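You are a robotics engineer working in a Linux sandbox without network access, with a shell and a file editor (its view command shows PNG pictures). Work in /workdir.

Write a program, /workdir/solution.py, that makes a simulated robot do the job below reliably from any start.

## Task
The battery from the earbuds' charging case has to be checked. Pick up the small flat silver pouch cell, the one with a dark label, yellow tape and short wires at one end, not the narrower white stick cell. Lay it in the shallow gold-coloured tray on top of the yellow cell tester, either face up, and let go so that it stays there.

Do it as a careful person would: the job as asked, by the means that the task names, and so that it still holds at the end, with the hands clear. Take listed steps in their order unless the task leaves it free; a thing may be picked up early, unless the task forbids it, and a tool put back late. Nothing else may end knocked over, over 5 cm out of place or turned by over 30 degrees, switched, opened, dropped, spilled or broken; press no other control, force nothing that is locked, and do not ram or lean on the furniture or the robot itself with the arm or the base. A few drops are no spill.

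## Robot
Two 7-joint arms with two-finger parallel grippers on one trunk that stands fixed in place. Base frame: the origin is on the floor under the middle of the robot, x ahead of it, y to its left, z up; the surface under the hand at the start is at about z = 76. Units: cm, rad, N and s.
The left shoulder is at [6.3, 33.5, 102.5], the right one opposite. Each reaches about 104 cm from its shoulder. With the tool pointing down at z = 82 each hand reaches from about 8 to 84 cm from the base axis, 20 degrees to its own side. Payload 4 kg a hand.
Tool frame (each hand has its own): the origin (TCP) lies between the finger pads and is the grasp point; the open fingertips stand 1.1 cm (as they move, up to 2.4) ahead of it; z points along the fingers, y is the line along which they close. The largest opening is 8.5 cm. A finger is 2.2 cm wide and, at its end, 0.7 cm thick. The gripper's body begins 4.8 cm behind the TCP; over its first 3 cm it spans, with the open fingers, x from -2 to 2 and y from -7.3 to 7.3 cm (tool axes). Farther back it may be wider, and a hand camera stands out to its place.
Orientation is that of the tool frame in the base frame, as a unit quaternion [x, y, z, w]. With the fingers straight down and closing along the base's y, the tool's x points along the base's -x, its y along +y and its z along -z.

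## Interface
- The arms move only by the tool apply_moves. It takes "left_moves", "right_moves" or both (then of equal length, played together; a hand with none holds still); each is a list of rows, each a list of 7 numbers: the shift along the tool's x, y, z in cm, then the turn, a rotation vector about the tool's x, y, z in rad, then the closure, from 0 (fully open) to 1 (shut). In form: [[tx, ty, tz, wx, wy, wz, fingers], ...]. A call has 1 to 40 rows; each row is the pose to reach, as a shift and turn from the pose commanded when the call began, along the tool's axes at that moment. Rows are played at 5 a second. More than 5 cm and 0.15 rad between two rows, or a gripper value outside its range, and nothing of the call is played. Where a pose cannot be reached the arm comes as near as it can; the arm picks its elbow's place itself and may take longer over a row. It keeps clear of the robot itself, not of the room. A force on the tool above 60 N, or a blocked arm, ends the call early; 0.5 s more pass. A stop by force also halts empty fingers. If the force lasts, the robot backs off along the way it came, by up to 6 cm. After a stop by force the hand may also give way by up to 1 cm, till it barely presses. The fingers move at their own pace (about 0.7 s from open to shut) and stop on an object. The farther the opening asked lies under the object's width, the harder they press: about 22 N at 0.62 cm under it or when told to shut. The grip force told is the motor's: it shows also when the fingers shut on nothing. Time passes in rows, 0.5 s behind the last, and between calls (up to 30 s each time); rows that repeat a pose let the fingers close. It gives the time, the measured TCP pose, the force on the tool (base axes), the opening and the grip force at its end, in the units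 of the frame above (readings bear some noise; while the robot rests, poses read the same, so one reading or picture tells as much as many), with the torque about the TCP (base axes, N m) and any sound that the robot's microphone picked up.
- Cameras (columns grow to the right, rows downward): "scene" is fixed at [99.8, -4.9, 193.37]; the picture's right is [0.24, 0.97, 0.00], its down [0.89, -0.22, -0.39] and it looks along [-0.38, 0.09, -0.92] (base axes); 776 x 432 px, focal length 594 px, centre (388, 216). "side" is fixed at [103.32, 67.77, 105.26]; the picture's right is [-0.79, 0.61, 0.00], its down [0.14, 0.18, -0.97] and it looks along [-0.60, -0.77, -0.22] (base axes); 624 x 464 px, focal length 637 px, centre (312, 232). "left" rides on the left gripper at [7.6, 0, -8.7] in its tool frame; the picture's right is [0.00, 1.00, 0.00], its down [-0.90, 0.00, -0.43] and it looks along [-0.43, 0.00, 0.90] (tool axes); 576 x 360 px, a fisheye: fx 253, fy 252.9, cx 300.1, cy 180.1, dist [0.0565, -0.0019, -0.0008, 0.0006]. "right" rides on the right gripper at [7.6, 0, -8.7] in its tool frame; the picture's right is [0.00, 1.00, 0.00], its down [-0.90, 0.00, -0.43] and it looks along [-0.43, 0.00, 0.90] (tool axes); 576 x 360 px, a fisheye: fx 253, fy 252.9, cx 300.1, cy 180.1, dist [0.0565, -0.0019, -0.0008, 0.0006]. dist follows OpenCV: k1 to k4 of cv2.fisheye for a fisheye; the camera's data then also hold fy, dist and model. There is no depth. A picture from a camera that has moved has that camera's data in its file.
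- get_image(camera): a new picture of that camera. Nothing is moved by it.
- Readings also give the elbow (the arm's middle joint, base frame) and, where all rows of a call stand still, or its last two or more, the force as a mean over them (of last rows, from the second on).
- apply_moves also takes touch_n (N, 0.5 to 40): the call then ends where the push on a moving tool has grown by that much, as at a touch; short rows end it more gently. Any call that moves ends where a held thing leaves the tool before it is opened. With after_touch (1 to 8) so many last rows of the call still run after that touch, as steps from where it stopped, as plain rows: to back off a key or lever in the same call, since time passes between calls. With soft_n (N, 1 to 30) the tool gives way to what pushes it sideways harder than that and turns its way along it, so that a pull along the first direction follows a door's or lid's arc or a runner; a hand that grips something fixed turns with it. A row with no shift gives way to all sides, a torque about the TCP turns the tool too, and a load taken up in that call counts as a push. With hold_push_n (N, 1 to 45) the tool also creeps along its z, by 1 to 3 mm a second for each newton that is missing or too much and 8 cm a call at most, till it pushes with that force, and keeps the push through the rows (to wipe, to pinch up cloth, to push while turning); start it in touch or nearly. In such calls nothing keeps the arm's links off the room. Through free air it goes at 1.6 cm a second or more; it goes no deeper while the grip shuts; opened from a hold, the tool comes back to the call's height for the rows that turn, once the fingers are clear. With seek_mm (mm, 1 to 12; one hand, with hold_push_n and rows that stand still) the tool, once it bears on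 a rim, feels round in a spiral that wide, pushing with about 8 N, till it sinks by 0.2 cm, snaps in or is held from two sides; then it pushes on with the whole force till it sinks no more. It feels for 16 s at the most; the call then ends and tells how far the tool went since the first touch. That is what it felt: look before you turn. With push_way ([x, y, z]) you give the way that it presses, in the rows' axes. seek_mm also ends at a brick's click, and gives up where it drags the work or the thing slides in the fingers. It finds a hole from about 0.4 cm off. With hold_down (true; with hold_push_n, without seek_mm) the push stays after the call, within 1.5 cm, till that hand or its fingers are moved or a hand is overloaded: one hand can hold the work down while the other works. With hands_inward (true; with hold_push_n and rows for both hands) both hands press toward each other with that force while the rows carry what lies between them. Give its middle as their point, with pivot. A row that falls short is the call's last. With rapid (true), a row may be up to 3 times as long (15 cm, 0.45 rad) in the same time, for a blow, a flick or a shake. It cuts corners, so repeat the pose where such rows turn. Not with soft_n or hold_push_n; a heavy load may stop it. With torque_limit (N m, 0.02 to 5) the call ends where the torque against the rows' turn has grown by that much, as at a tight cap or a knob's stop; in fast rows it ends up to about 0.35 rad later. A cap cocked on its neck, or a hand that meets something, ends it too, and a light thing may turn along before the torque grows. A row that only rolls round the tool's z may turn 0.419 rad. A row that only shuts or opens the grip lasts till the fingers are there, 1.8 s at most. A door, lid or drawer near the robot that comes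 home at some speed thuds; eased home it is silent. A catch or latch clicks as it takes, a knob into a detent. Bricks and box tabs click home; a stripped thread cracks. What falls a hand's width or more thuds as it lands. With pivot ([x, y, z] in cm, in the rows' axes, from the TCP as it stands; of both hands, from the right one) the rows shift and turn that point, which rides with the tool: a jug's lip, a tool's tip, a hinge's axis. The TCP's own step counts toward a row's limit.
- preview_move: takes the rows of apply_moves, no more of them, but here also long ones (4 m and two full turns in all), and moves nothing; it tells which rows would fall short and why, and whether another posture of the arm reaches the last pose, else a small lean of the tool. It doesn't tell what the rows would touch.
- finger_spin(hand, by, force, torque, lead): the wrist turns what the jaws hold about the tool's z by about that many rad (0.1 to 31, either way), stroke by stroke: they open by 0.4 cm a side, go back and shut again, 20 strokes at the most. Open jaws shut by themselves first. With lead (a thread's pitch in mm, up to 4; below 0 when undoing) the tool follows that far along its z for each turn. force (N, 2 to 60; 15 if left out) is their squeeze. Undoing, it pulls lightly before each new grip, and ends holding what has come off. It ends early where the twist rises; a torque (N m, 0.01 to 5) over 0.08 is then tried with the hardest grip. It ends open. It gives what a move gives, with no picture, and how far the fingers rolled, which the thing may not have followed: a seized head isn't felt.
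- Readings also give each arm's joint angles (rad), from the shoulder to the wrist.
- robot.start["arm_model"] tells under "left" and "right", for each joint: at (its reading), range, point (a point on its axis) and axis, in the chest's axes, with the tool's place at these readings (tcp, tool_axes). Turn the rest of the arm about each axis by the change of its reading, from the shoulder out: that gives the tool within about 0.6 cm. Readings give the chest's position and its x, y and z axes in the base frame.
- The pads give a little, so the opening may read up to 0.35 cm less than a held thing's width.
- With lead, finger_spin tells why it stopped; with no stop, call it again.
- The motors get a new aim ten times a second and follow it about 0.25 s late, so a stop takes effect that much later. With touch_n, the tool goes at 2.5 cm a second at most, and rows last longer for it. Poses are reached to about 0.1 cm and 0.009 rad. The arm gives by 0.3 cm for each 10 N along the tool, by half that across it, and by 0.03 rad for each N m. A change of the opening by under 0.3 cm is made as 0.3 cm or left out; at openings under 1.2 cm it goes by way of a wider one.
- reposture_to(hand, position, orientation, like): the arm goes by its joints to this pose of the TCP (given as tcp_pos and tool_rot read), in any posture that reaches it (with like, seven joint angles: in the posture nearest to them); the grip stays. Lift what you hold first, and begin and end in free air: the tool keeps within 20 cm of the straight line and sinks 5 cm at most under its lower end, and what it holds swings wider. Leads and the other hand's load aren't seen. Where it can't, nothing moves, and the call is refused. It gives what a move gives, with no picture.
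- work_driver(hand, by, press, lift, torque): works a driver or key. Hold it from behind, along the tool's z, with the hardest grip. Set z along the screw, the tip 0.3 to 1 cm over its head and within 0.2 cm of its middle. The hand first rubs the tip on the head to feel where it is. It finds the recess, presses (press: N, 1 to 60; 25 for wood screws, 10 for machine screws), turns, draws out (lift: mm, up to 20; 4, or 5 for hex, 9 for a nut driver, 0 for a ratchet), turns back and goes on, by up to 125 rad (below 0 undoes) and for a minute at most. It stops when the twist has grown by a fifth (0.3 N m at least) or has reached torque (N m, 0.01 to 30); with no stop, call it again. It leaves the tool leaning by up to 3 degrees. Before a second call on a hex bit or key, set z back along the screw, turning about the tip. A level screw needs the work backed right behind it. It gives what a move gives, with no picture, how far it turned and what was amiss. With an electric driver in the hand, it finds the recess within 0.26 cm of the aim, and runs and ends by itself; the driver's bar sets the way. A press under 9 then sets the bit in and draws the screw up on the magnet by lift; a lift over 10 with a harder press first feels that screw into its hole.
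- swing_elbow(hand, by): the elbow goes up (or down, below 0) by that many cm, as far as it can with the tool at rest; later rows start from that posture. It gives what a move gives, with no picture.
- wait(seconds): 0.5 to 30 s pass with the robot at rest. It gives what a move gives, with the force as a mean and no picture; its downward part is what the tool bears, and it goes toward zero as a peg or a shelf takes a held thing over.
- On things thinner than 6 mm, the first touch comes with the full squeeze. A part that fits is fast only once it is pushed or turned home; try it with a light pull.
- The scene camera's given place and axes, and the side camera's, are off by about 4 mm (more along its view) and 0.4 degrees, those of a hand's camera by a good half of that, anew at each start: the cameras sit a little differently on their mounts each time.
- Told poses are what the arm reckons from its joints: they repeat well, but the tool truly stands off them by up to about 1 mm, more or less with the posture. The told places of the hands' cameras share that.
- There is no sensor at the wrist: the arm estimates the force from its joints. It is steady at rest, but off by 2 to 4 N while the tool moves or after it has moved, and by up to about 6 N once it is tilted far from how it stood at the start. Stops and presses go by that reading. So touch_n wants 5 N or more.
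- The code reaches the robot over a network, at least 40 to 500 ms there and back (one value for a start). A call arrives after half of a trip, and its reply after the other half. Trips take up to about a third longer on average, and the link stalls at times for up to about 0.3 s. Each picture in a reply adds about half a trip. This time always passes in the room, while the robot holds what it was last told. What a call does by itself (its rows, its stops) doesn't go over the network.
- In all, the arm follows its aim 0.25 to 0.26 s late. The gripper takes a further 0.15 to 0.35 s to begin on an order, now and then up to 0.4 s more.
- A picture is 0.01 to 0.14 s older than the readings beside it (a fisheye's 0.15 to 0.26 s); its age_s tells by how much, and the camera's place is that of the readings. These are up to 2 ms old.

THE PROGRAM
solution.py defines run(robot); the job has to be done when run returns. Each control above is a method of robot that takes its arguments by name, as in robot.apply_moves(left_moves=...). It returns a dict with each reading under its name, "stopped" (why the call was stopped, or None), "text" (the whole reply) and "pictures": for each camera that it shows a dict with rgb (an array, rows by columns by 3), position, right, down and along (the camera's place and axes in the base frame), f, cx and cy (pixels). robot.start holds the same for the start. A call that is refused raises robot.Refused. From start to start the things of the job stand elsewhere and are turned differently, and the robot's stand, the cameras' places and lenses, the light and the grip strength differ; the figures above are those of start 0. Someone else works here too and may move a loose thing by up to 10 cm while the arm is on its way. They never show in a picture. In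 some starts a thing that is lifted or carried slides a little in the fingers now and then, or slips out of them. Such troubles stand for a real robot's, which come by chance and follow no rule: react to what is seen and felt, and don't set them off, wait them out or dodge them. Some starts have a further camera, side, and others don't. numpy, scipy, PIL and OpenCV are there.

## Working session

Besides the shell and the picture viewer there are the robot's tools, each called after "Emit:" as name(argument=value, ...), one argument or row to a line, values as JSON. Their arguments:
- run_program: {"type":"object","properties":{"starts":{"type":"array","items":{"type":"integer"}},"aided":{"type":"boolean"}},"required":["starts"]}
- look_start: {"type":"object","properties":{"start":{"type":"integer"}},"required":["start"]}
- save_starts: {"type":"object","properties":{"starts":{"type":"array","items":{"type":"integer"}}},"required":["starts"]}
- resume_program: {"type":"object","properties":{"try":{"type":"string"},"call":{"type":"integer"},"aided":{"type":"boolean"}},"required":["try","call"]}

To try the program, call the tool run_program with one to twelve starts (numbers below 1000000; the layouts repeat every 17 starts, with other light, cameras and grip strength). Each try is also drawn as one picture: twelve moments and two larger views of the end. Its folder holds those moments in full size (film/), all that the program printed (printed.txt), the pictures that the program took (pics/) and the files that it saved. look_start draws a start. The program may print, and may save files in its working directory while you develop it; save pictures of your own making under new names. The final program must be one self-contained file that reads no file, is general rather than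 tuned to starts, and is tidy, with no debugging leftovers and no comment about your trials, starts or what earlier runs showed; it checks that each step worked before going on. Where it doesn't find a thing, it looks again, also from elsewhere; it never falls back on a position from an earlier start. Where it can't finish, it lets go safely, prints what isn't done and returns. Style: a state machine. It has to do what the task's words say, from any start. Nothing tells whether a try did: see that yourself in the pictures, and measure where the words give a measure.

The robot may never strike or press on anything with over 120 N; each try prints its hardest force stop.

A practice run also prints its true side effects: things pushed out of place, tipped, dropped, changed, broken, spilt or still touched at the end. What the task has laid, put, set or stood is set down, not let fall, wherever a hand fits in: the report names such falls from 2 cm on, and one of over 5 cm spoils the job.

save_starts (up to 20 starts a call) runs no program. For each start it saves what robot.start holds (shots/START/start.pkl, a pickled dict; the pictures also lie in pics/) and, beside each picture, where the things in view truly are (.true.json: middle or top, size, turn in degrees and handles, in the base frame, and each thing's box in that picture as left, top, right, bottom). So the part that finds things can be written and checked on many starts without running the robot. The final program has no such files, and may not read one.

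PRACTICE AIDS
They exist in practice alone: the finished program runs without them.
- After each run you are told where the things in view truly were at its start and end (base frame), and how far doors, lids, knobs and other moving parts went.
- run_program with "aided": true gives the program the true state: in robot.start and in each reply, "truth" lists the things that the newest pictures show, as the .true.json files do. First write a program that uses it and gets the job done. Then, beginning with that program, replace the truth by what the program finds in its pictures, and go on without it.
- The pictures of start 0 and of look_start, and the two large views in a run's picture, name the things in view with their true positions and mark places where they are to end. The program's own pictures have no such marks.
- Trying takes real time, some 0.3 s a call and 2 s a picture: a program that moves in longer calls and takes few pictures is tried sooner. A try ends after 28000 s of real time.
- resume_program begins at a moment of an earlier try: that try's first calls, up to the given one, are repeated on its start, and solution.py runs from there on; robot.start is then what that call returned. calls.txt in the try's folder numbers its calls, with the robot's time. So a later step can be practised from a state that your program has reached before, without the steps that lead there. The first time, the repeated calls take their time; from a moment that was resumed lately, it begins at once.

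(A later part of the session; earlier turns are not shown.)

Emit:
run_program(
  starts=[37,38,39,40,41,42,43,44,45,46,47,48],
)

```text
start 37: the program ran to its end; ended at 50 s after 34 calls; force stops 0; side effects: none; picture: runs/007_start37/film.png
truly, at the start (base frame, cm): pouch cell middle [70.5, 24.0, 76.4], turned -73.0 degrees; cell tester tray top [76.5, -8.0, 80.7], turned -90.0 degrees; charging circuit board middle [69.5, -25.5, 76.2], turned -104.0 degrees; silicone ear tip middle [68.0, -16.0, 76.3], turned -98.0 degrees; cell test button middle [73.0, -10.9, 78.4], slid to -0.0 (shut 0.0, open 0.2); charging circuit board middle [76.0, -26.5, 76.2], turned -82.0 degrees; cell tester middle [76.5, -8.0, 78.6], turned -90.0 degrees; alcohol dispenser middle [84.5, -20.0, 79.9], turned -90.0 degrees; length of solder wire middle [82.1, -30.2, 76.0], turned -80.0 degrees; soldering iron middle [78.4, -40.0, 79.4], turned 180.0 degrees; soldering iron stand middle [79.2, -41.6, 78.1], turned 180.0 degrees; blue charging case lid middle [66.4, 34.3, 77.4], turned to -0.0 degrees (shut 0.0, open 105.0); earbud charging case middle [68.8, 34.4, 77.4], turned 93.0 degrees; precision screwdriver middle [69.6, 6.9, 76.4], turned 76.0 degrees; cleaning brush middle [66.0, 8.1, 76.7], turned -88.0 degrees; tweezer leaf middle [72.8, 32.7, 76.5], turned to 3.0 degrees (shut 0.0, open 3.0)
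truly, at the end (base frame, cm): pouch cell middle [76.6, -8.2, 81.0], turned -29.0 degrees; cell tester tray top [76.5, -8.0, 80.7], turned -90.0 degrees; cleaning brush middle [66.0, 8.1, 76.7], turned -88.0 degrees; precision screwdriver middle [69.6, 6.9, 76.4], turned 76.0 degrees; metal spudger middle [72.2, 6.4, 76.2], turned -102.0 degrees; cell tester middle [76.5, -8.0, 78.6], turned -90.0 degrees; silicone ear tip middle [68.0, -16.0, 76.3], turned -98.0 degrees; white earbud middle [78.2, 13.6, 76.7], turned 162.0 degrees; silicone ear tip middle [77.6, 15.1, 76.5], turned 162.0 degrees; cleaning cloth middle [81.9, 5.4, 77.2], its own corners [[78.3, 11.9, 76.3], [77.8, 11.4, 76.9], [76.1, 10.9, 77.2], [78.3, 12.0, 78.0]], 28% lying open; pliers handle middle [76.5, 20.6, 76.5], turned to -0.0 degrees (shut 0.0, open 25.0); nipper pliers middle [80.7, 20.8, 76.8], turned -101.0 degrees; precision screwdriver middle [80.7, 17.5, 76.4], turned -171.0 degrees; white charging case lid middle [92.4, -3.4, 86.3], turned to -0.0 degrees (shut 0.0, open 105.0); steel prying pick middle [74.5, 28.2, 76.3], turned 1.0 degrees; charging circuit board middle [69.5, -25.5, 76.2], turned -104.0 degrees
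truly, parts that move: cell test button slides from 0 (shut) to 2 (open) mm: -0 at the start, -0 to -0 on the way, -0 at the end; blue charging case lid turns from 0 (shut) to 105 (open) degrees: -0 at the start, -0 to -0 on the way, -0 at the end; tweezer leaf turns from 0 (shut) to 3 (open) degrees: 3 at the start, 3 to 3 on the way, 3 at the end; pliers handle turns from 0 (shut) to 25 (open) degrees: -0 at the start, -0 to -0 on the way, -0 at the end; white charging case lid turns from 0 (shut) to 105 (open) degrees: -0 at the start, -0 to -0 on the way, -0 at the end
Done: the pouch cell lies in the tester's tray.

start 38: the program ran to its end; ended at 95 s after 61 calls; force stops 0; side effects: none; picture: runs/007_start38/film.png
truly, at the start (base frame, cm): pouch cell middle [70.0, 20.5, 76.4], turned -122.0 degrees; cell tester tray top [76.5, -13.0, 80.7], turned -90.0 degrees; blue charging case lid middle [66.4, 29.3, 77.4], turned to -0.0 degrees (shut 0.0, open 105.0); earbud charging case middle [68.8, 29.4, 77.4], turned 93.0 degrees; tweezer leaf middle [72.8, 27.7, 76.5], turned to 3.0 degrees (shut 0.0, open 3.0); tweezers middle [72.0, 27.5, 76.2], turned -152.0 degrees; steel prying pick middle [74.5, 23.2, 76.3], turned 1.0 degrees; torn rubber mat middle [74.8, 24.7, 76.1], turned -90.0 degrees; rubber band middle [68.2, 48.6, 76.3]; earbud circuit board middle [79.0, 29.6, 77.3], turned 75.0 degrees; opened earbud middle [78.6, 30.2, 76.7], turned 75.0 degrees; silicone ear tip middle [68.0, -21.0, 76.3], turned -98.0 degrees; pliers handle middle [76.5, 15.6, 76.5], turned to -0.0 degrees (shut 0.0, open 25.0); charging circuit board middle [69.5, -30.5, 76.2], turned -104.0 degrees; cell test button middle [73.0, -15.9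, 78.4], slid to -0.0 (shut 0.0, open 0.2); cleaning brush middle [66.0, 3.1, 76.7], turned -88.0 degrees
truly, at the end (base frame, cm): pouch cell middle [76.7, -13.2, 81.0], turned -33.0 degrees; cell tester tray top [76.5, -13.0, 80.7], turned -90.0 degrees; cleaning brush middle [66.0, 3.1, 76.7], turned -88.0 degrees; precision screwdriver middle [69.6, 1.9, 76.4], turned 76.0 degrees; metal spudger middle [72.2, 1.6, 76.2], turned -103.0 degrees; cell tester middle [76.5, -13.0, 78.6], turned -90.0 degrees; white earbud middle [78.2, 8.6, 76.7], turned 162.0 degrees; silicone ear tip middle [77.6, 10.1, 76.5], turned 162.0 degrees; silicone ear tip middle [68.0, -21.0, 76.3], turned -98.0 degrees; cleaning cloth middle [81.9, 0.4, 77.2], its own corners [[78.3, 7.0, 76.3], [77.8, 6.4, 76.9], [76.1, 5.9, 77.2], [78.3, 7.0, 78.0]], 28% lying open; pliers handle middle [76.5, 15.6, 76.5], turned to -0.0 degrees (shut 0.0, open 25.0); nipper pliers middle [80.7, 15.8, 76.8], turned -101.0 degrees; precision screwdriver middle [80.7, 12.5, 76.4], turned -171.0 degrees; white charging case lid middle [92.4, -8.4, 86.3], turned to -0.0 degrees (shut 0.0, open 105.0); steel prying pick middle [74.5, 23.2, 76.3], turned 1.0 degrees; cotton wad middle [87.6, 19.5, 85.4]
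truly, parts that move: blue charging case lid turns from 0 (shut) to 105 (open) degrees: -0 at the start, -0 to -0 on the way, -0 at the end; tweezer leaf turns from 0 (shut) to 3 (open) degrees: 3 at the start, 3 to 3 on the way, 3 at the end; pliers handle turns from 0 (shut) to 25 (open) degrees: -0 at the start, -0 to -0 on the way, -0 at the end; cell test button slides from 0 (shut) to 2 (open) mm: -0 at the start, -0 to -0 on the way, -0 at the end; white charging case lid turns from 0 (shut) to 105 (open) degrees: -0 at the start, -0 to -0 on the way, -0 at the end
Setback: the cell slipped out of the fingers
Setback: the cell slipped out of the fingers
Done: the pouch cell lies in the tester's tray.

start 39: the program ran to its end; ended at 52 s after 34 calls; force stops 0; side effects: none; picture: runs/007_start39/film.png
truly, at the start (base frame, cm): pouch cell middle [70.7, 15.5, 76.4], turned 39.0 degrees; cell tester tray top [76.5, -18.0, 80.7], turned -90.0 degrees; silicone ear tip middle [68.0, -26.0, 76.3], turned -98.0 degrees; charging circuit board middle [69.5, -35.5, 76.2], turned -104.0 degrees; cell test button middle [73.0, -20.9, 78.4], slid to -0.0 (shut 0.0, open 0.2); blue charging case lid middle [66.4, 24.3, 77.4], turned to -0.0 degrees (shut 0.0, open 105.0); charging circuit board middle [76.0, -36.5, 76.2], turned -82.0 degrees; cell tester middle [76.5, -18.0, 78.6], turned -90.0 degrees; earbud charging case middle [68.8, 24.4, 77.4], turned 93.0 degrees; alcohol dispenser middle [84.5, -30.0, 79.9], turned -90.0 degrees; tweezer leaf middle [72.8, 22.7, 76.5], turned to 3.0 degrees (shut 0.0, open 3.0); tweezers middle [72.0, 22.5, 76.2], turned -152.0 degrees; steel prying pick middle [74.5, 18.2, 76.3], turned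 1.0 degrees; torn rubber mat middle [74.8, 19.7, 76.1], turned -90.0 degrees; precision screwdriver middle [69.6, -3.1, 76.4], turned 76.0 degrees; cleaning brush middle [66.0, -1.9, 76.7], turned -88.0 degrees
truly, at the end (base frame, cm): pouch cell middle [76.9, -18.4, 81.0], turned -36.0 degrees; cell tester tray top [76.5, -18.0, 80.7], turned -90.0 degrees; cleaning brush middle [66.0, -1.9, 76.7], turned -88.0 degrees; precision screwdriver middle [69.6, -3.1, 76.4], turned 76.0 degrees; metal spudger middle [72.2, -3.5, 76.2], turned -102.0 degrees; cell test button middle [73.0, -20.9, 78.4], slid to -0.0 (shut 0.0, open 0.2); cell tester middle [76.5, -18.0, 78.6], turned -90.0 degrees; white earbud middle [78.2, 3.6, 76.7], turned 162.0 degrees; silicone ear tip middle [77.6, 5.1, 76.5], turned 162.0 degrees; cleaning cloth middle [81.9, -4.6, 77.2], its own corners [[78.3, 2.0, 76.3], [77.8, 1.4, 76.9], [76.1, 0.9, 77.2], [78.3, 2.0, 78.0]], 28% lying open; silicone ear tip middle [68.0, -26.0, 76.3], turned -98.0 degrees; pliers handle middle [76.5, 10.6, 76.5], turned to -0.0 degrees (shut 0.0, open 25.0); nipper pliers middle [80.7, 10.8, 76.8], turned -101.0 degrees; precision screwdriver middle [80.7, 7.5, 76.4], turned -171.0 degrees; steel prying pick middle [74.5, 18.2, 76.3], turned 1.0 degrees; white charging case lid middle [92.4, -13.4, 86.3], turned to -0.0 degrees (shut 0.0, open 105.0)
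truly, parts that move: cell test button slides from 0 (shut) to 2 (open) mm: -0 at the start, -0 to -0 on the way, -0 at the end; blue charging case lid turns from 0 (shut) to 105 (open) degrees: -0 at the start, -0 to -0 on the way, -0 at the end; tweezer leaf turns from 0 (shut) to 3 (open) degrees: 3 at the start, 3 to 3 on the way, 3 at the end; pliers handle turns from 0 (shut) to 25 (open) degrees: -0 at the start, -0 to -0 on the way, -0 at the end; white charging case lid turns from 0 (shut) to 105 (open) degrees: -0 at the start, -0 to -0 on the way, -0 at the end
Done: the pouch cell lies in the tester's tray.

start 40: the program ran to its end; ended at 61 s after 40 calls; force stops 0; side effects: none; picture: runs/007_start40/film.png
truly, at the start (base frame, cm): pouch cell middle [73.2, 18.1, 76.4], turned -30.0 degrees; cell tester tray top [76.5, -13.0, 80.7], turned -90.0 degrees; silicone ear tip middle [68.0, -21.0, 76.3], turned -98.0 degrees; cell test button middle [73.0, -15.9, 78.4], slid to -0.0 (shut 0.0, open 0.2); charging circuit board middle [69.5, -30.5, 76.2], turned -104.0 degrees; blue charging case lid middle [66.4, 29.3, 77.4], turned to -0.0 degrees (shut 0.0, open 105.0); earbud charging case middle [68.8, 29.4, 77.4], turned 93.0 degrees; cell tester middle [76.5, -13.0, 78.6], turned -90.0 degrees; cleaning brush middle [66.0, 3.1, 76.7], turned -88.0 degrees; tweezer leaf middle [72.8, 27.7, 76.5], turned to 3.0 degrees (shut 0.0, open 3.0); tweezers middle [72.0, 27.5, 76.2], turned -152.0 degrees; steel prying pick middle [74.5, 23.2, 76.3], turned 1.0 degrees; precision screwdriver middle [69.6, 1.9, 76.4], turned 76.0 degrees; charging circuit board middle [76.0, -31.5, 76.2], turned -82.0 degrees; torn rubber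 mat middle [74.8, 24.7, 76.1], turned -90.0 degrees; pliers handle middle [76.5, 15.6, 76.5], turned to -0.0 degrees (shut 0.0, open 25.0)
truly, at the end (base frame, cm): pouch cell middle [76.8, -13.2, 81.0], turned -34.0 degrees; cell tester tray top [76.5, -13.0, 80.7], turned -90.0 degrees; cleaning brush middle [66.0, 3.1, 76.7], turned -88.0 degrees; precision screwdriver middle [69.6, 1.9, 76.4], turned 76.0 degrees; metal spudger middle [72.2, 1.5, 76.2], turned -102.0 degrees; cell tester middle [76.5, -13.0, 78.6], turned -90.0 degrees; white earbud middle [78.2, 8.6, 76.7], turned 162.0 degrees; silicone ear tip middle [68.0, -21.0, 76.3], turned -98.0 degrees; silicone ear tip middle [77.6, 10.1, 76.5], turned 162.0 degrees; cleaning cloth middle [81.9, 0.4, 77.2], its own corners [[78.3, 7.0, 76.3], [77.8, 6.4, 76.9], [76.1, 5.9, 77.2], [78.3, 7.0, 78.0]], 28% lying open; pliers handle middle [76.5, 15.6, 76.5], turned to -0.0 degrees (shut 0.0, open 25.0); nipper pliers middle [80.7, 15.8, 76.8], turned -101.0 degrees; precision screwdriver middle [80.7, 12.5, 76.4], turned -171.0 degrees; white charging case lid middle [92.4, -8.4, 86.3], turned to -0.0 degrees (shut 0.0, open 105.0); steel prying pick middle [74.5, 23.2, 76.3], turned 1.0 degrees; cotton wad middle [87.6, 19.5, 85.4]
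truly, parts that move: cell test button slides from 0 (shut) to 2 (open) mm: -0 at the start, -0 to -0 on the way, -0 at the end; blue charging case lid turns from 0 (shut) to 105 (open) degrees: -0 at the start, -0 to -0 on the way, -0 at the end; tweezer leaf turns from 0 (shut) to 3 (open) degrees: 3 at the start, 3 to 3 on the way, 3 at the end; pliers handle turns from 0 (shut) to 25 (open) degrees: -0 at the start, -0 to -0 on the way, -0 at the end; white charging case lid turns from 0 (shut) to 105 (open) degrees: -0 at the start, -0 to -0 on the way, -0 at the end
Setback: the tray's floor was not felt where it should be
Done: the pouch cell lies in the tester's tray.

start 41: the program ran to its end; ended at 48 s after 34 calls; force stops 0; side effects: none; picture: runs/007_start41/film.png
truly, at the start (base frame, cm): pouch cell middle [68.3, 17.6, 76.4], turned -19.0 degrees; cell tester tray top [71.5, -13.0, 80.7], turned -90.0 degrees; silicone ear tip middle [63.0, -21.0, 76.3], turned -98.0 degrees; charging circuit board middle [64.5, -30.5, 76.2], turned -104.0 degrees; cell test button middle [68.0, -15.9, 78.4], slid to -0.0 (shut 0.0, open 0.2); blue charging case lid middle [61.4, 29.3, 77.4], turned to -0.0 degrees (shut 0.0, open 105.0); earbud charging case middle [63.8, 29.4, 77.4], turned 93.0 degrees; cell tester middle [71.5, -13.0, 78.6], turned -90.0 degrees; charging circuit board middle [71.0, -31.5, 76.2], turned -82.0 degrees; tweezer leaf middle [67.8, 27.7, 76.5], turned to 3.0 degrees (shut 0.0, open 3.0); tweezers middle [67.0, 27.5, 76.2], turned -152.0 degrees; steel prying pick middle [69.5, 23.2, 76.3], turned 1.0 degrees; torn rubber mat middle [69.8, 24.7, 76.1], turned -90.0 degrees; alcohol dispenser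 middle [79.5, -25.0, 79.9], turned -90.0 degrees; cleaning brush middle [61.0, 3.1, 76.7], turned -88.0 degrees; precision screwdriver middle [64.6, 1.9, 76.4], turned 76.0 degrees
truly, at the end (base frame, cm): pouch cell middle [71.9, -13.4, 81.0], turned -35.0 degrees; cell tester tray top [71.5, -13.0, 80.7], turned -90.0 degrees; cleaning brush middle [61.0, 3.1, 76.7], turned -88.0 degrees; precision screwdriver middle [64.6, 1.9, 76.4], turned 76.0 degrees; metal spudger middle [67.2, 1.5, 76.2], turned -102.0 degrees; cell tester middle [71.5, -13.0, 78.6], turned -90.0 degrees; white earbud middle [73.2, 8.6, 76.7], turned 162.0 degrees; silicone ear tip middle [72.6, 10.1, 76.5], turned 162.0 degrees; cleaning cloth middle [76.9, 0.4, 77.2], its own corners [[73.3, 7.0, 76.3], [72.8, 6.4, 76.9], [71.1, 5.9, 77.2], [73.3, 7.0, 78.0]], 28% lying open; silicone ear tip middle [63.0, -21.0, 76.3], turned -98.0 degrees; pliers handle middle [71.5, 15.6, 76.5], turned to -0.0 degrees (shut 0.0, open 25.0); nipper pliers middle [75.7, 15.8, 76.8], turned -101.0 degrees; precision screwdriver middle [75.7, 12.5, 76.4], turned -171.0 degrees; charging circuit board middle [64.5, -30.5, 76.2], turned -104.0 degrees; white charging case lid middle [87.4, -8.4, 86.3], turned to -0.0 degrees (shut 0.0, open 105.0); steel prying pick middle [69.5, 23.2, 76.3], turned 1.0 degrees
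truly, parts that move: cell test button slides from 0 (shut) to 2 (open) mm: -0 at the start, -0 to -0 on the way, -0 at the end; blue charging case lid turns from 0 (shut) to 105 (open) degrees: -0 at the start, -0 to -0 on the way, -0 at the end; tweezer leaf turns from 0 (shut) to 3 (open) degrees: 3 at the start, 3 to 3 on the way, 3 at the end; pliers handle turns from 0 (shut) to 25 (open) degrees: -0 at the start, -0 to -0 on the way, -0 at the end; white charging case lid turns from 0 (shut) to 105 (open) degrees: -0 at the start, -0 to -0 on the way, -0 at the end
Done: the pouch cell lies in the tester's tray.

start 42: the program ran to its end; ended at 52 s after 34 calls; force stops 0; side effects: none; picture: runs/007_start42/film.png
truly, at the start (base frame, cm): pouch cell middle [77.4, 18.3, 76.4], turned -97.0 degrees; cell tester tray top [81.5, -13.0, 80.7], turned -90.0 degrees; blue charging case lid middle [71.4, 29.3, 77.4], turned to -0.0 degrees (shut 0.0, open 105.0); earbud charging case middle [73.8, 29.4, 77.4], turned 93.0 degrees; silicone ear tip middle [73.0, -21.0, 76.3], turned -98.0 degrees; tweezer leaf middle [77.8, 27.7, 76.5], turned to 3.0 degrees (shut 0.0, open 3.0); tweezers middle [77.0, 27.5, 76.2], turned -152.0 degrees; steel prying pick middle [79.5, 23.2, 76.3], turned 1.0 degrees; cell test button middle [78.0, -15.9, 78.4], slid to -0.0 (shut 0.0, open 0.2); torn rubber mat middle [79.8, 24.7, 76.1], turned -90.0 degrees; charging circuit board middle [74.5, -30.5, 76.2], turned -104.0 degrees; rubber band middle [73.2, 48.6, 76.3]; earbud circuit board middle [84.0, 29.6, 77.3], turned 75.0 degrees; opened earbud middle [83.6, 30.2, 76.7], turned 75.0 degrees; cleaning brush middle [71.0, 3.1, 76.7],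 turned -88.0 degrees; cell tester middle [81.5, -13.0, 78.6], turned -90.0 degrees
truly, at the end (base frame, cm): pouch cell middle [82.0, -13.2, 81.0], turned -32.0 degrees; cell tester tray top [81.5, -13.0, 80.7], turned -90.0 degrees; cleaning brush middle [71.0, 3.1, 76.7], turned -88.0 degrees; precision screwdriver middle [74.6, 1.9, 76.4], turned 76.0 degrees; metal spudger middle [77.2, 1.5, 76.2], turned -102.0 degrees; cell tester middle [81.5, -13.0, 78.6], turned -90.0 degrees; white earbud middle [83.2, 8.6, 76.7], turned 162.0 degrees; silicone ear tip middle [73.0, -21.0, 76.3], turned -98.0 degrees; silicone ear tip middle [82.6, 10.1, 76.5], turned 162.0 degrees; cleaning cloth middle [86.9, 0.4, 77.2], its own corners [[83.3, 7.0, 76.3], [82.8, 6.4, 76.9], [81.1, 5.9, 77.2], [83.3, 7.0, 78.0]], 28% lying open; pliers handle middle [81.5, 15.6, 76.5], turned to -0.0 degrees (shut 0.0, open 25.0); nipper pliers middle [85.7, 15.8, 76.8], turned -101.0 degrees; precision screwdriver middle [85.7, 12.5, 76.4], turned -171.0 degrees; white charging case lid middle [97.4, -8.4, 86.3], turned to -0.0 degrees (shut 0.0, open 105.0); steel prying pick middle [79.5, 23.2, 76.3], turned 1.0 degrees; cotton wad middle [92.6, 19.5, 85.4]
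truly, parts that move: blue charging case lid turns from 0 (shut) to 105 (open) degrees: -0 at the start, -0 to -0 on the way, -0 at the end; tweezer leaf turns from 0 (shut) to 3 (open) degrees: 3 at the start, 3 to 3 on the way, 3 at the end; cell test button slides from 0 (shut) to 2 (open) mm: -0 at the start, -0 to -0 on the way, -0 at the end; pliers handle turns from 0 (shut) to 25 (open) degrees: -0 at the start, -0 to -0 on the way, -0 at the end; white charging case lid turns from 0 (shut) to 105 (open) degrees: -0 at the start, -0 to -0 on the way, -0 at the end
Done: the pouch cell lies in the tester's tray.

start 43: the program ran to its end; ended at 65 s after 35 calls; force stops 0; side effects: none; picture: runs/007_start43/film.png
truly, at the start (base frame, cm): pouch cell middle [68.4, 15.9, 76.4], turned -106.0 degrees; cell tester tray top [76.5, -13.0, 80.7], turned -90.0 degrees; blue charging case lid middle [66.4, 29.3, 77.4], turned to -0.0 degrees (shut 0.0, open 105.0); earbud charging case middle [68.8, 29.4, 77.4], turned 93.0 degrees; silicone ear tip middle [68.0, -21.0, 76.3], turned -98.0 degrees; tweezer leaf middle [72.8, 27.7, 76.5], turned to 3.0 degrees (shut 0.0, open 3.0); tweezers middle [72.0, 27.5, 76.2], turned -152.0 degrees; cell test button middle [73.0, -15.9, 78.4], slid to -0.0 (shut 0.0, open 0.2); steel prying pick middle [74.5, 23.2, 76.3], turned 1.0 degrees; cleaning brush middle [66.0, 3.1, 76.7], turned -88.0 degrees; torn rubber mat middle [74.8, 24.7, 76.1], turned -90.0 degrees; charging circuit board middle [69.5, -30.5, 76.2], turned -104.0 degrees; pliers handle middle [76.5, 15.6, 76.5], turned to -0.0 degrees (shut 0.0, open 25.0); cell tester middle [76.5, -13.0, 78.6], turned -90.0 degrees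; precision screwdriver middle [69.6, 1.9, 76.4], turned 76.0 degrees; earbud circuit board middle [79.0, 29.6, 77.3], turned 75.0 degrees
truly, at the end (base frame, cm): pouch cell middle [76.2, -12.8, 81.0], turned 146.0 degrees; cell tester tray top [76.5, -13.0, 80.7], turned -90.0 degrees; cleaning brush middle [66.0, 3.1, 76.7], turned -88.0 degrees; precision screwdriver middle [69.6, 1.9, 76.4], turned 76.0 degrees; metal spudger middle [72.2, 1.5, 76.2], turned -102.0 degrees; cell tester middle [76.5, -13.0, 78.6], turned -90.0 degrees; white earbud middle [78.2, 8.6, 76.7], turned 162.0 degrees; silicone ear tip middle [68.0, -21.0, 76.3], turned -98.0 degrees; silicone ear tip middle [77.6, 10.1, 76.5], turned 162.0 degrees; cleaning cloth middle [81.9, 0.4, 77.2], its own corners [[78.3, 7.0, 76.3], [77.8, 6.4, 76.9], [76.1, 5.9, 77.2], [78.3, 7.0, 78.0]], 28% lying open; pliers handle middle [76.5, 15.6, 76.5], turned to -0.0 degrees (shut 0.0, open 25.0); nipper pliers middle [80.7, 15.8, 76.8], turned -101.0 degrees; precision screwdriver middle [80.7, 12.5, 76.4], turned -171.0 degrees; white charging case lid middle [92.4, -8.4, 86.3], turned to -0.0 degrees (shut 0.0, open 105.0); steel prying pick middle [74.5, 23.2, 76.3], turned 1.0 degrees; cotton wad middle [87.6, 19.5, 85.4]
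truly, parts that move: blue charging case lid turns from 0 (shut) to 105 (open) degrees: -0 at the start, -0 to -0 on the way, -0 at the end; tweezer leaf turns from 0 (shut) to 3 (open) degrees: 3 at the start, 3 to 3 on the way, 3 at the end; cell test button slides from 0 (shut) to 2 (open) mm: -0 at the start, -0 to -0 on the way, -0 at the end; pliers handle turns from 0 (shut) to 25 (open) degrees: -0 at the start, -0 to -0 on the way, -0 at the end; white charging case lid turns from 0 (shut) to 105 (open) degrees: -0 at the start, -0 to -0 on the way, -0 at the end
Done: the pouch cell lies in the tester's tray.

start 44: the program ran to its end; ended at 56 s after 34 calls; force stops 0; side effects: none; picture: runs/007_start44/film.png
truly, at the start (base frame, cm): pouch cell middle [67.7, 20.0, 76.4], turned -92.0 degrees; cell tester tray top [76.5, -13.0, 80.7], turned -90.0 degrees; blue charging case lid middle [66.4, 29.3, 77.4], turned to -0.0 degrees (shut 0.0, open 105.0); earbud charging case middle [68.8, 29.4, 77.4], turned 93.0 degrees; tweezer leaf middle [72.8, 27.7, 76.5], turned to 3.0 degrees (shut 0.0, open 3.0); tweezers middle [72.0, 27.5, 76.2], turned -152.0 degrees; steel prying pick middle [74.5, 23.2, 76.3], turned 1.0 degrees; torn rubber mat middle [74.8, 24.7, 76.1], turned -90.0 degrees; cleaning brush middle [66.0, 3.1, 76.7], turned -88.0 degrees; silicone ear tip middle [68.0, -21.0, 76.3], turned -98.0 degrees; pliers handle middle [76.5, 15.6, 76.5], turned to -0.0 degrees (shut 0.0, open 25.0); precision screwdriver middle [69.6, 1.9, 76.4], turned 76.0 degrees; opened earbud middle [78.6, 30.2, 76.7], turned 75.0 degrees; silicone ear tip middle [77.6, 10.1, 76.5], turned 162.0 degrees; cell tester middle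 [76.5, -13.0, 78.6], turned -90.0 degrees; white earbud middle [78.2, 8.6, 76.7], turned 162.0 degrees
truly, at the end (base frame, cm): pouch cell middle [76.8, -13.2, 81.0], turned -33.0 degrees; cell tester tray top [76.5, -13.0, 80.7], turned -90.0 degrees; cleaning brush middle [66.0, 3.1, 76.7], turned -88.0 degrees; precision screwdriver middle [69.6, 1.9, 76.4], turned 76.0 degrees; metal spudger middle [72.2, 1.5, 76.2], turned -102.0 degrees; cell tester middle [76.5, -13.0, 78.6], turned -90.0 degrees; white earbud middle [78.2, 8.6, 76.7], turned 162.0 degrees; silicone ear tip middle [77.6, 10.1, 76.5], turned 162.0 degrees; silicone ear tip middle [68.0, -21.0, 76.3], turned -98.0 degrees; cleaning cloth middle [81.9, 0.4, 77.2], its own corners [[78.3, 7.0, 76.3], [77.8, 6.4, 76.9], [76.1, 5.9, 77.2], [78.3, 7.0, 78.0]], 28% lying open; pliers handle middle [76.5, 15.6, 76.5], turned to -0.0 degrees (shut 0.0, open 25.0); nipper pliers middle [80.7, 15.8, 76.8], turned -101.0 degrees; precision screwdriver middle [80.7, 12.5, 76.4], turned -171.0 degrees; white charging case lid middle [92.4, -8.4, 86.3], turned to -0.0 degrees (shut 0.0, open 105.0); steel prying pick middle [74.5, 23.2, 76.3], turned 1.0 degrees; cotton wad middle [87.6, 19.5, 85.4]
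truly, parts that move: blue charging case lid turns from 0 (shut) to 105 (open) degrees: -0 at the start, -0 to -0 on the way, -0 at the end; tweezer leaf turns from 0 (shut) to 3 (open) degrees: 3 at the start, 3 to 3 on the way, 3 at the end; pliers handle turns from 0 (shut) to 25 (open) degrees: -0 at the start, -0 to -0 on the way, -0 at the end; white charging case lid turns from 0 (shut) to 105 (open) degrees: -0 at the start, -0 to -0 on the way, -0 at the end
Done: the pouch cell lies in the tester's tray.

start 45: the program ran to its end; ended at 59 s after 34 calls; force stops 0; side effects: none; picture: runs/007_start45/film.png
truly, at the start (base frame, cm): pouch cell middle [67.5, 23.8, 76.4], turned -95.0 degrees; cell tester tray top [76.5, -8.0, 80.7], turned -90.0 degrees; silicone ear tip middle [68.0, -16.0, 76.3], turned -98.0 degrees; charging circuit board middle [69.5, -25.5, 76.2], turned -104.0 degrees; cell test button middle [73.0, -10.9, 78.4], slid to -0.0 (shut 0.0, open 0.2); blue charging case lid middle [66.4, 34.3, 77.4], turned to -0.0 degrees (shut 0.0, open 105.0); earbud charging case middle [68.8, 34.4, 77.4], turned 93.0 degrees; charging circuit board middle [76.0, -26.5, 76.2], turned -82.0 degrees; cell tester middle [76.5, -8.0, 78.6], turned -90.0 degrees; tweezer leaf middle [72.8, 32.7, 76.5], turned to 3.0 degrees (shut 0.0, open 3.0); tweezers middle [72.0, 32.5, 76.2], turned -152.0 degrees; steel prying pick middle [74.5, 28.2, 76.3], turned 1.0 degrees; torn rubber mat middle [74.8, 29.7, 76.1], turned -90.0 degrees; alcohol dispenser middle [84.5, -20.0, 79.9], turned -90.0 degrees; cleaning brush middle [66.0, 8.1, 76.7], turned -88.0 degrees; pliers handle middle [76.5, 20.6, 76.5], turned to -0.0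 degrees (shut 0.0, open 25.0)
truly, at the end (base frame, cm): pouch cell middle [76.9, -8.1, 81.0], turned -31.0 degrees; cell tester tray top [76.5, -8.0, 80.7], turned -90.0 degrees; cleaning brush middle [66.0, 8.1, 76.7], turned -88.0 degrees; precision screwdriver middle [69.6, 6.9, 76.4], turned 76.0 degrees; metal spudger middle [72.2, 6.5, 76.2], turned -102.0 degrees; cell tester middle [76.5, -8.0, 78.6], turned -90.0 degrees; silicone ear tip middle [68.0, -16.0, 76.3], turned -98.0 degrees; white earbud middle [78.2, 13.6, 76.7], turned 162.0 degrees; silicone ear tip middle [77.6, 15.1, 76.5], turned 162.0 degrees; cleaning cloth middle [81.9, 5.4, 77.2], its own corners [[78.3, 12.0, 76.3], [77.8, 11.4, 76.9], [76.1, 10.9, 77.2], [78.3, 12.0, 78.0]], 28% lying open; pliers handle middle [76.5, 20.6, 76.5], turned to -0.0 degrees (shut 0.0, open 25.0); nipper pliers middle [80.7, 20.8, 76.8], turned -101.0 degrees; precision screwdriver middle [80.7, 17.5, 76.4], turned -171.0 degrees; white charging case lid middle [92.4, -3.4, 86.3], turned to -0.0 degrees (shut 0.0, open 105.0); steel prying pick middle [74.5, 28.2, 76.3], turned 1.0 degrees; charging circuit board middle [69.5, -25.5, 76.2], turned -104.0 degrees
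truly, parts that move: cell test button slides from 0 (shut) to 2 (open) mm: -0 at the start, -0 to -0 on the way, -0 at the end; blue charging case lid turns from 0 (shut) to 105 (open) degrees: -0 at the start, -0 to -0 on the way, -0 at the end; tweezer leaf turns from 0 (shut) to 3 (open) degrees: 3 at the start, 3 to 3 on the way, 3 at the end; pliers handle turns from 0 (shut) to 25 (open) degrees: -0 at the start, -0 to -0 on the way, -0 at the end; white charging case lid turns from 0 (shut) to 105 (open) degrees: -0 at the start, -0 to -0 on the way, -0 at the end
Done: the pouch cell lies in the tester's tray.

start 46: the program ran to its end; ended at 59 s after 34 calls; force stops 0; side effects: none; picture: runs/007_start46/film.png
truly, at the start (base frame, cm): pouch cell middle [65.3, 18.0, 76.4], turned 101.0 degrees; cell tester tray top [71.5, -13.0, 80.7], turned -90.0 degrees; silicone ear tip middle [63.0, -21.0, 76.3], turned -98.0 degrees; charging circuit board middle [64.5, -30.5, 76.2], turned -104.0 degrees; cell test button middle [68.0, -15.9, 78.4], slid to -0.0 (shut 0.0, open 0.2); charging circuit board middle [71.0, -31.5, 76.2], turned -82.0 degrees; blue charging case lid middle [61.4, 29.3, 77.4], turned to -0.0 degrees (shut 0.0, open 105.0); cell tester middle [71.5, -13.0, 78.6], turned -90.0 degrees; earbud charging case middle [63.8, 29.4, 77.4], turned 93.0 degrees; alcohol dispenser middle [79.5, -25.0, 79.9], turned -90.0 degrees; tweezer leaf middle [67.8, 27.7, 76.5], turned to 3.0 degrees (shut 0.0, open 3.0); tweezers middle [67.0, 27.5, 76.2], turned -152.0 degrees; steel prying pick middle [69.5, 23.2, 76.3], turned 1.0 degrees; torn rubber mat middle [69.8, 24.7, 76.1], turned -90.0 degrees; soldering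 iron middle [73.4, -45.0, 79.4], turned 180.0 degrees; soldering iron stand middle [74.2, -46.6, 78.1], turned 180.0 degrees
truly, at the end (base frame, cm): pouch cell middle [71.1, -12.8, 81.0], turned 145.0 degrees; cell tester tray top [71.5, -13.0, 80.7], turned -90.0 degrees; cleaning brush middle [61.0, 3.1, 76.7], turned -88.0 degrees; precision screwdriver middle [64.6, 1.9, 76.4], turned 76.0 degrees; metal spudger middle [67.2, 1.4, 76.2], turned -102.0 degrees; cell tester middle [71.5, -13.0, 78.6], turned -90.0 degrees; white earbud middle [73.2, 8.6, 76.7], turned 162.0 degrees; silicone ear tip middle [72.6, 10.1, 76.5], turned 162.0 degrees; cleaning cloth middle [76.9, 0.4, 77.2], its own corners [[73.3, 6.9, 76.3], [72.8, 6.4, 76.9], [71.1, 5.9, 77.2], [73.3, 7.0, 78.0]], 28% lying open; silicone ear tip middle [63.0, -21.0, 76.3], turned -98.0 degrees; pliers handle middle [71.5, 15.6, 76.5], turned to -0.0 degrees (shut 0.0, open 25.0); nipper pliers middle [75.7, 15.8, 76.8], turned -101.0 degrees; precision screwdriver middle [75.7, 12.5, 76.4], turned -171.0 degrees; charging circuit board middle [64.5, -30.5, 76.2], turned -104.0 degrees; white charging case lid middle [87.4, -8.4, 86.3], turned to -0.0 degrees (shut 0.0, open 105.0); steel prying pick middle [69.5, 23.2, 76.3], turned 1.0 degrees
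truly, parts that move: cell test button slides from 0 (shut) to 2 (open) mm: -0 at the start, -0 to -0 on the way, -0 at the end; blue charging case lid turns from 0 (shut) to 105 (open) degrees: -0 at the start, -0 to -0 on the way, -0 at the end; tweezer leaf turns from 0 (shut) to 3 (open) degrees: 3 at the start, 3 to 3 on the way, 3 at the end; pliers handle turns from 0 (shut) to 25 (open) degrees: -0 at the start, -0 to -0 on the way, -0 at the end; white charging case lid turns from 0 (shut) to 105 (open) degrees: -0 at the start, -0 to -0 on the way, -0 at the end
Done: the pouch cell lies in the tester's tray.

start 47: the program ran to its end; ended at 54 s after 34 calls; force stops 0; side effects: none; picture: runs/007_start47/film.png
truly, at the start (base frame, cm): pouch cell middle [63.1, 24.6, 76.4], turned -9.0 degrees; cell tester tray top [71.5, -8.0, 80.7], turned -90.0 degrees; blue charging case lid middle [61.4, 34.3, 77.4], turned to -0.0 degrees (shut 0.0, open 105.0); earbud charging case middle [63.8, 34.4, 77.4], turned 93.0 degrees; tweezer leaf middle [67.8, 32.7, 76.5], turned to 3.0 degrees (shut 0.0, open 3.0); silicone ear tip middle [63.0, -16.0, 76.3], turned -98.0 degrees; tweezers middle [67.0, 32.5, 76.2], turned -152.0 degrees; cell test button middle [68.0, -10.9, 78.4], slid to -0.0 (shut 0.0, open 0.2); steel prying pick middle [69.5, 28.2, 76.3], turned 1.0 degrees; torn rubber mat middle [69.8, 29.7, 76.1], turned -90.0 degrees; cell tester middle [71.5, -8.0, 78.6], turned -90.0 degrees; pliers handle middle [71.5, 20.6, 76.5], turned to -0.0 degrees (shut 0.0, open 25.0); earbud circuit board middle [74.1, 34.6, 77.3], turned 75.0 degrees; opened earbud middle [73.6, 35.2, 76.7], turned 75.0 degrees; charging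 circuit board middle [64.5, -25.5, 76.2], turned -104.0 degrees; cotton wad middle [82.6, 24.5, 85.4]
truly, at the end (base frame, cm): pouch cell middle [71.7, -8.1, 81.0], turned -33.0 degrees; cell tester tray top [71.5, -8.0, 80.7], turned -90.0 degrees; cleaning brush middle [61.0, 8.1, 76.7], turned -88.0 degrees; precision screwdriver middle [64.6, 6.9, 76.4], turned 76.0 degrees; metal spudger middle [67.2, 6.4, 76.2], turned -102.0 degrees; cell test button middle [68.0, -10.9, 78.4], slid to -0.0 (shut 0.0, open 0.2); cell tester middle [71.5, -8.0, 78.6], turned -90.0 degrees; white earbud middle [73.2, 13.6, 76.7], turned 162.0 degrees; silicone ear tip middle [63.0, -16.0, 76.3], turned -98.0 degrees; silicone ear tip middle [72.6, 15.1, 76.5], turned 162.0 degrees; cleaning cloth middle [76.9, 5.4, 77.2], its own corners [[73.3, 11.9, 76.3], [72.8, 11.4, 76.9], [71.1, 10.9, 77.2], [73.3, 12.0, 78.0]], 28% lying open; pliers handle middle [71.5, 20.6, 76.5], turned to -0.0 degrees (shut 0.0, open 25.0); nipper pliers middle [75.7, 20.8, 76.8], turned -101.0 degrees; precision screwdriver middle [75.7, 17.5, 76.4], turned -171.0 degrees; white charging case lid middle [87.4, -3.4, 86.3], turned to -0.0 degrees (shut 0.0, open 105.0); charging circuit board middle [64.5, -25.5, 76.2], turned -104.0 degrees
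truly, parts that move: blue charging case lid turns from 0 (shut) to 105 (open) degrees: -0 at the start, -0 to -0 on the way, -0 at the end; tweezer leaf turns from 0 (shut) to 3 (open) degrees: 3 at the start, 3 to 3 on the way, 3 at the end; cell test button slides from 0 (shut) to 2 (open) mm: -0 at the start, -0 to -0 on the way, -0 at the end; pliers handle turns from 0 (shut) to 25 (open) degrees: -0 at the start, -0 to -0 on the way, -0 at the end; white charging case lid turns from 0 (shut) to 105 (open) degrees: -0 at the start, -0 to -0 on the way, -0 at the end
Done: the pouch cell lies in the tester's tray.

start 48: the program ran to its end; ended at 71 s after 43 calls; force stops 0; side effects: none; picture: runs/007_start48/film.png
truly, at the start (base frame, cm): pouch cell middle [72.5, 20.2, 76.4], turned 105.0 degrees; cell tester tray top [76.5, -13.0, 80.7], turned -90.0 degrees; silicone ear tip middle [68.0, -21.0, 76.3], turned -98.0 degrees; cell test button middle [73.0, -15.9, 78.4], slid to -0.0 (shut 0.0, open 0.2); charging circuit board middle [69.5, -30.5, 76.2], turned -104.0 degrees; cell tester middle [76.5, -13.0, 78.6], turned -90.0 degrees; cleaning brush middle [66.0, 3.1, 76.7], turned -88.0 degrees; blue charging case lid middle [66.4, 29.3, 77.4], turned to -0.0 degrees (shut 0.0, open 105.0); precision screwdriver middle [69.6, 1.9, 76.4], turned 76.0 degrees; earbud charging case middle [68.8, 29.4, 77.4], turned 93.0 degrees; charging circuit board middle [76.0, -31.5, 76.2], turned -82.0 degrees; metal spudger middle [72.2, 1.5, 76.2], turned -102.0 degrees; tweezer leaf middle [72.8, 27.7, 76.5], turned to 3.0 degrees (shut 0.0, open 3.0); tweezers middle [72.0, 27.5, 76.2], turned -152.0 degrees; alcohol dispenser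 middle [84.5, -25.0, 79.9], turned -90.0 degrees; steel prying pick middle [74.5, 23.2, 76.3], turned 1.0 degrees
truly, at the end (base frame, cm): pouch cell middle [76.3, -12.9, 81.0], turned 147.0 degrees; cell tester tray top [76.5, -13.0, 80.7], turned -90.0 degrees; cleaning brush middle [66.0, 3.1, 76.7], turned -88.0 degrees; precision screwdriver middle [69.6, 1.9, 76.4], turned 76.0 degrees; metal spudger middle [72.2, 1.5, 76.2], turned -102.0 degrees; cell tester middle [76.5, -13.0, 78.6], turned -90.0 degrees; white earbud middle [78.2, 8.6, 76.7], turned 162.0 degrees; silicone ear tip middle [68.0, -21.0, 76.3], turned -98.0 degrees; silicone ear tip middle [77.6, 10.1, 76.5], turned 162.0 degrees; cleaning cloth middle [81.9, 0.4, 77.2], its own corners [[78.3, 7.0, 76.3], [77.8, 6.4, 76.9], [76.1, 5.9, 77.2], [78.3, 7.0, 78.0]], 28% lying open; pliers handle middle [76.5, 15.6, 76.5], turned to -0.0 degrees (shut 0.0, open 25.0); nipper pliers middle [80.7, 15.8, 76.8], turned -101.0 degrees; precision screwdriver middle [80.7, 12.5, 76.4], turned -171.0 degrees; white charging case lid middle [92.4, -8.4, 86.3], turned to -0.0 degrees (shut 0.0, open 105.0); steel prying pick middle [74.5, 23.2, 76.3], turned 1.0 degrees; cotton wad middle [87.6, 19.5, 85.4]
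truly, parts that move: cell test button slides from 0 (shut) to 2 (open) mm: -0 at the start, -0 to -0 on the way, -0 at the end; blue charging case lid turns from 0 (shut) to 105 (open) degrees: -0 at the start, -0 to -0 on the way, -0 at the end; tweezer leaf turns from 0 (shut) to 3 (open) degrees: 3 at the start, 3 to 3 on the way, 3 at the end; pliers handle turns from 0 (shut) to 25 (open) degrees: -0 at the start, -0 to -0 on the way, -0 at the end; white charging case lid turns from 0 (shut) to 105 (open) degrees: -0 at the start, -0 to -0 on the way, -0 at the end
Setback: the fingers felt no ground beside the cell
Done: the pouch cell lies in the tester's tray.
```

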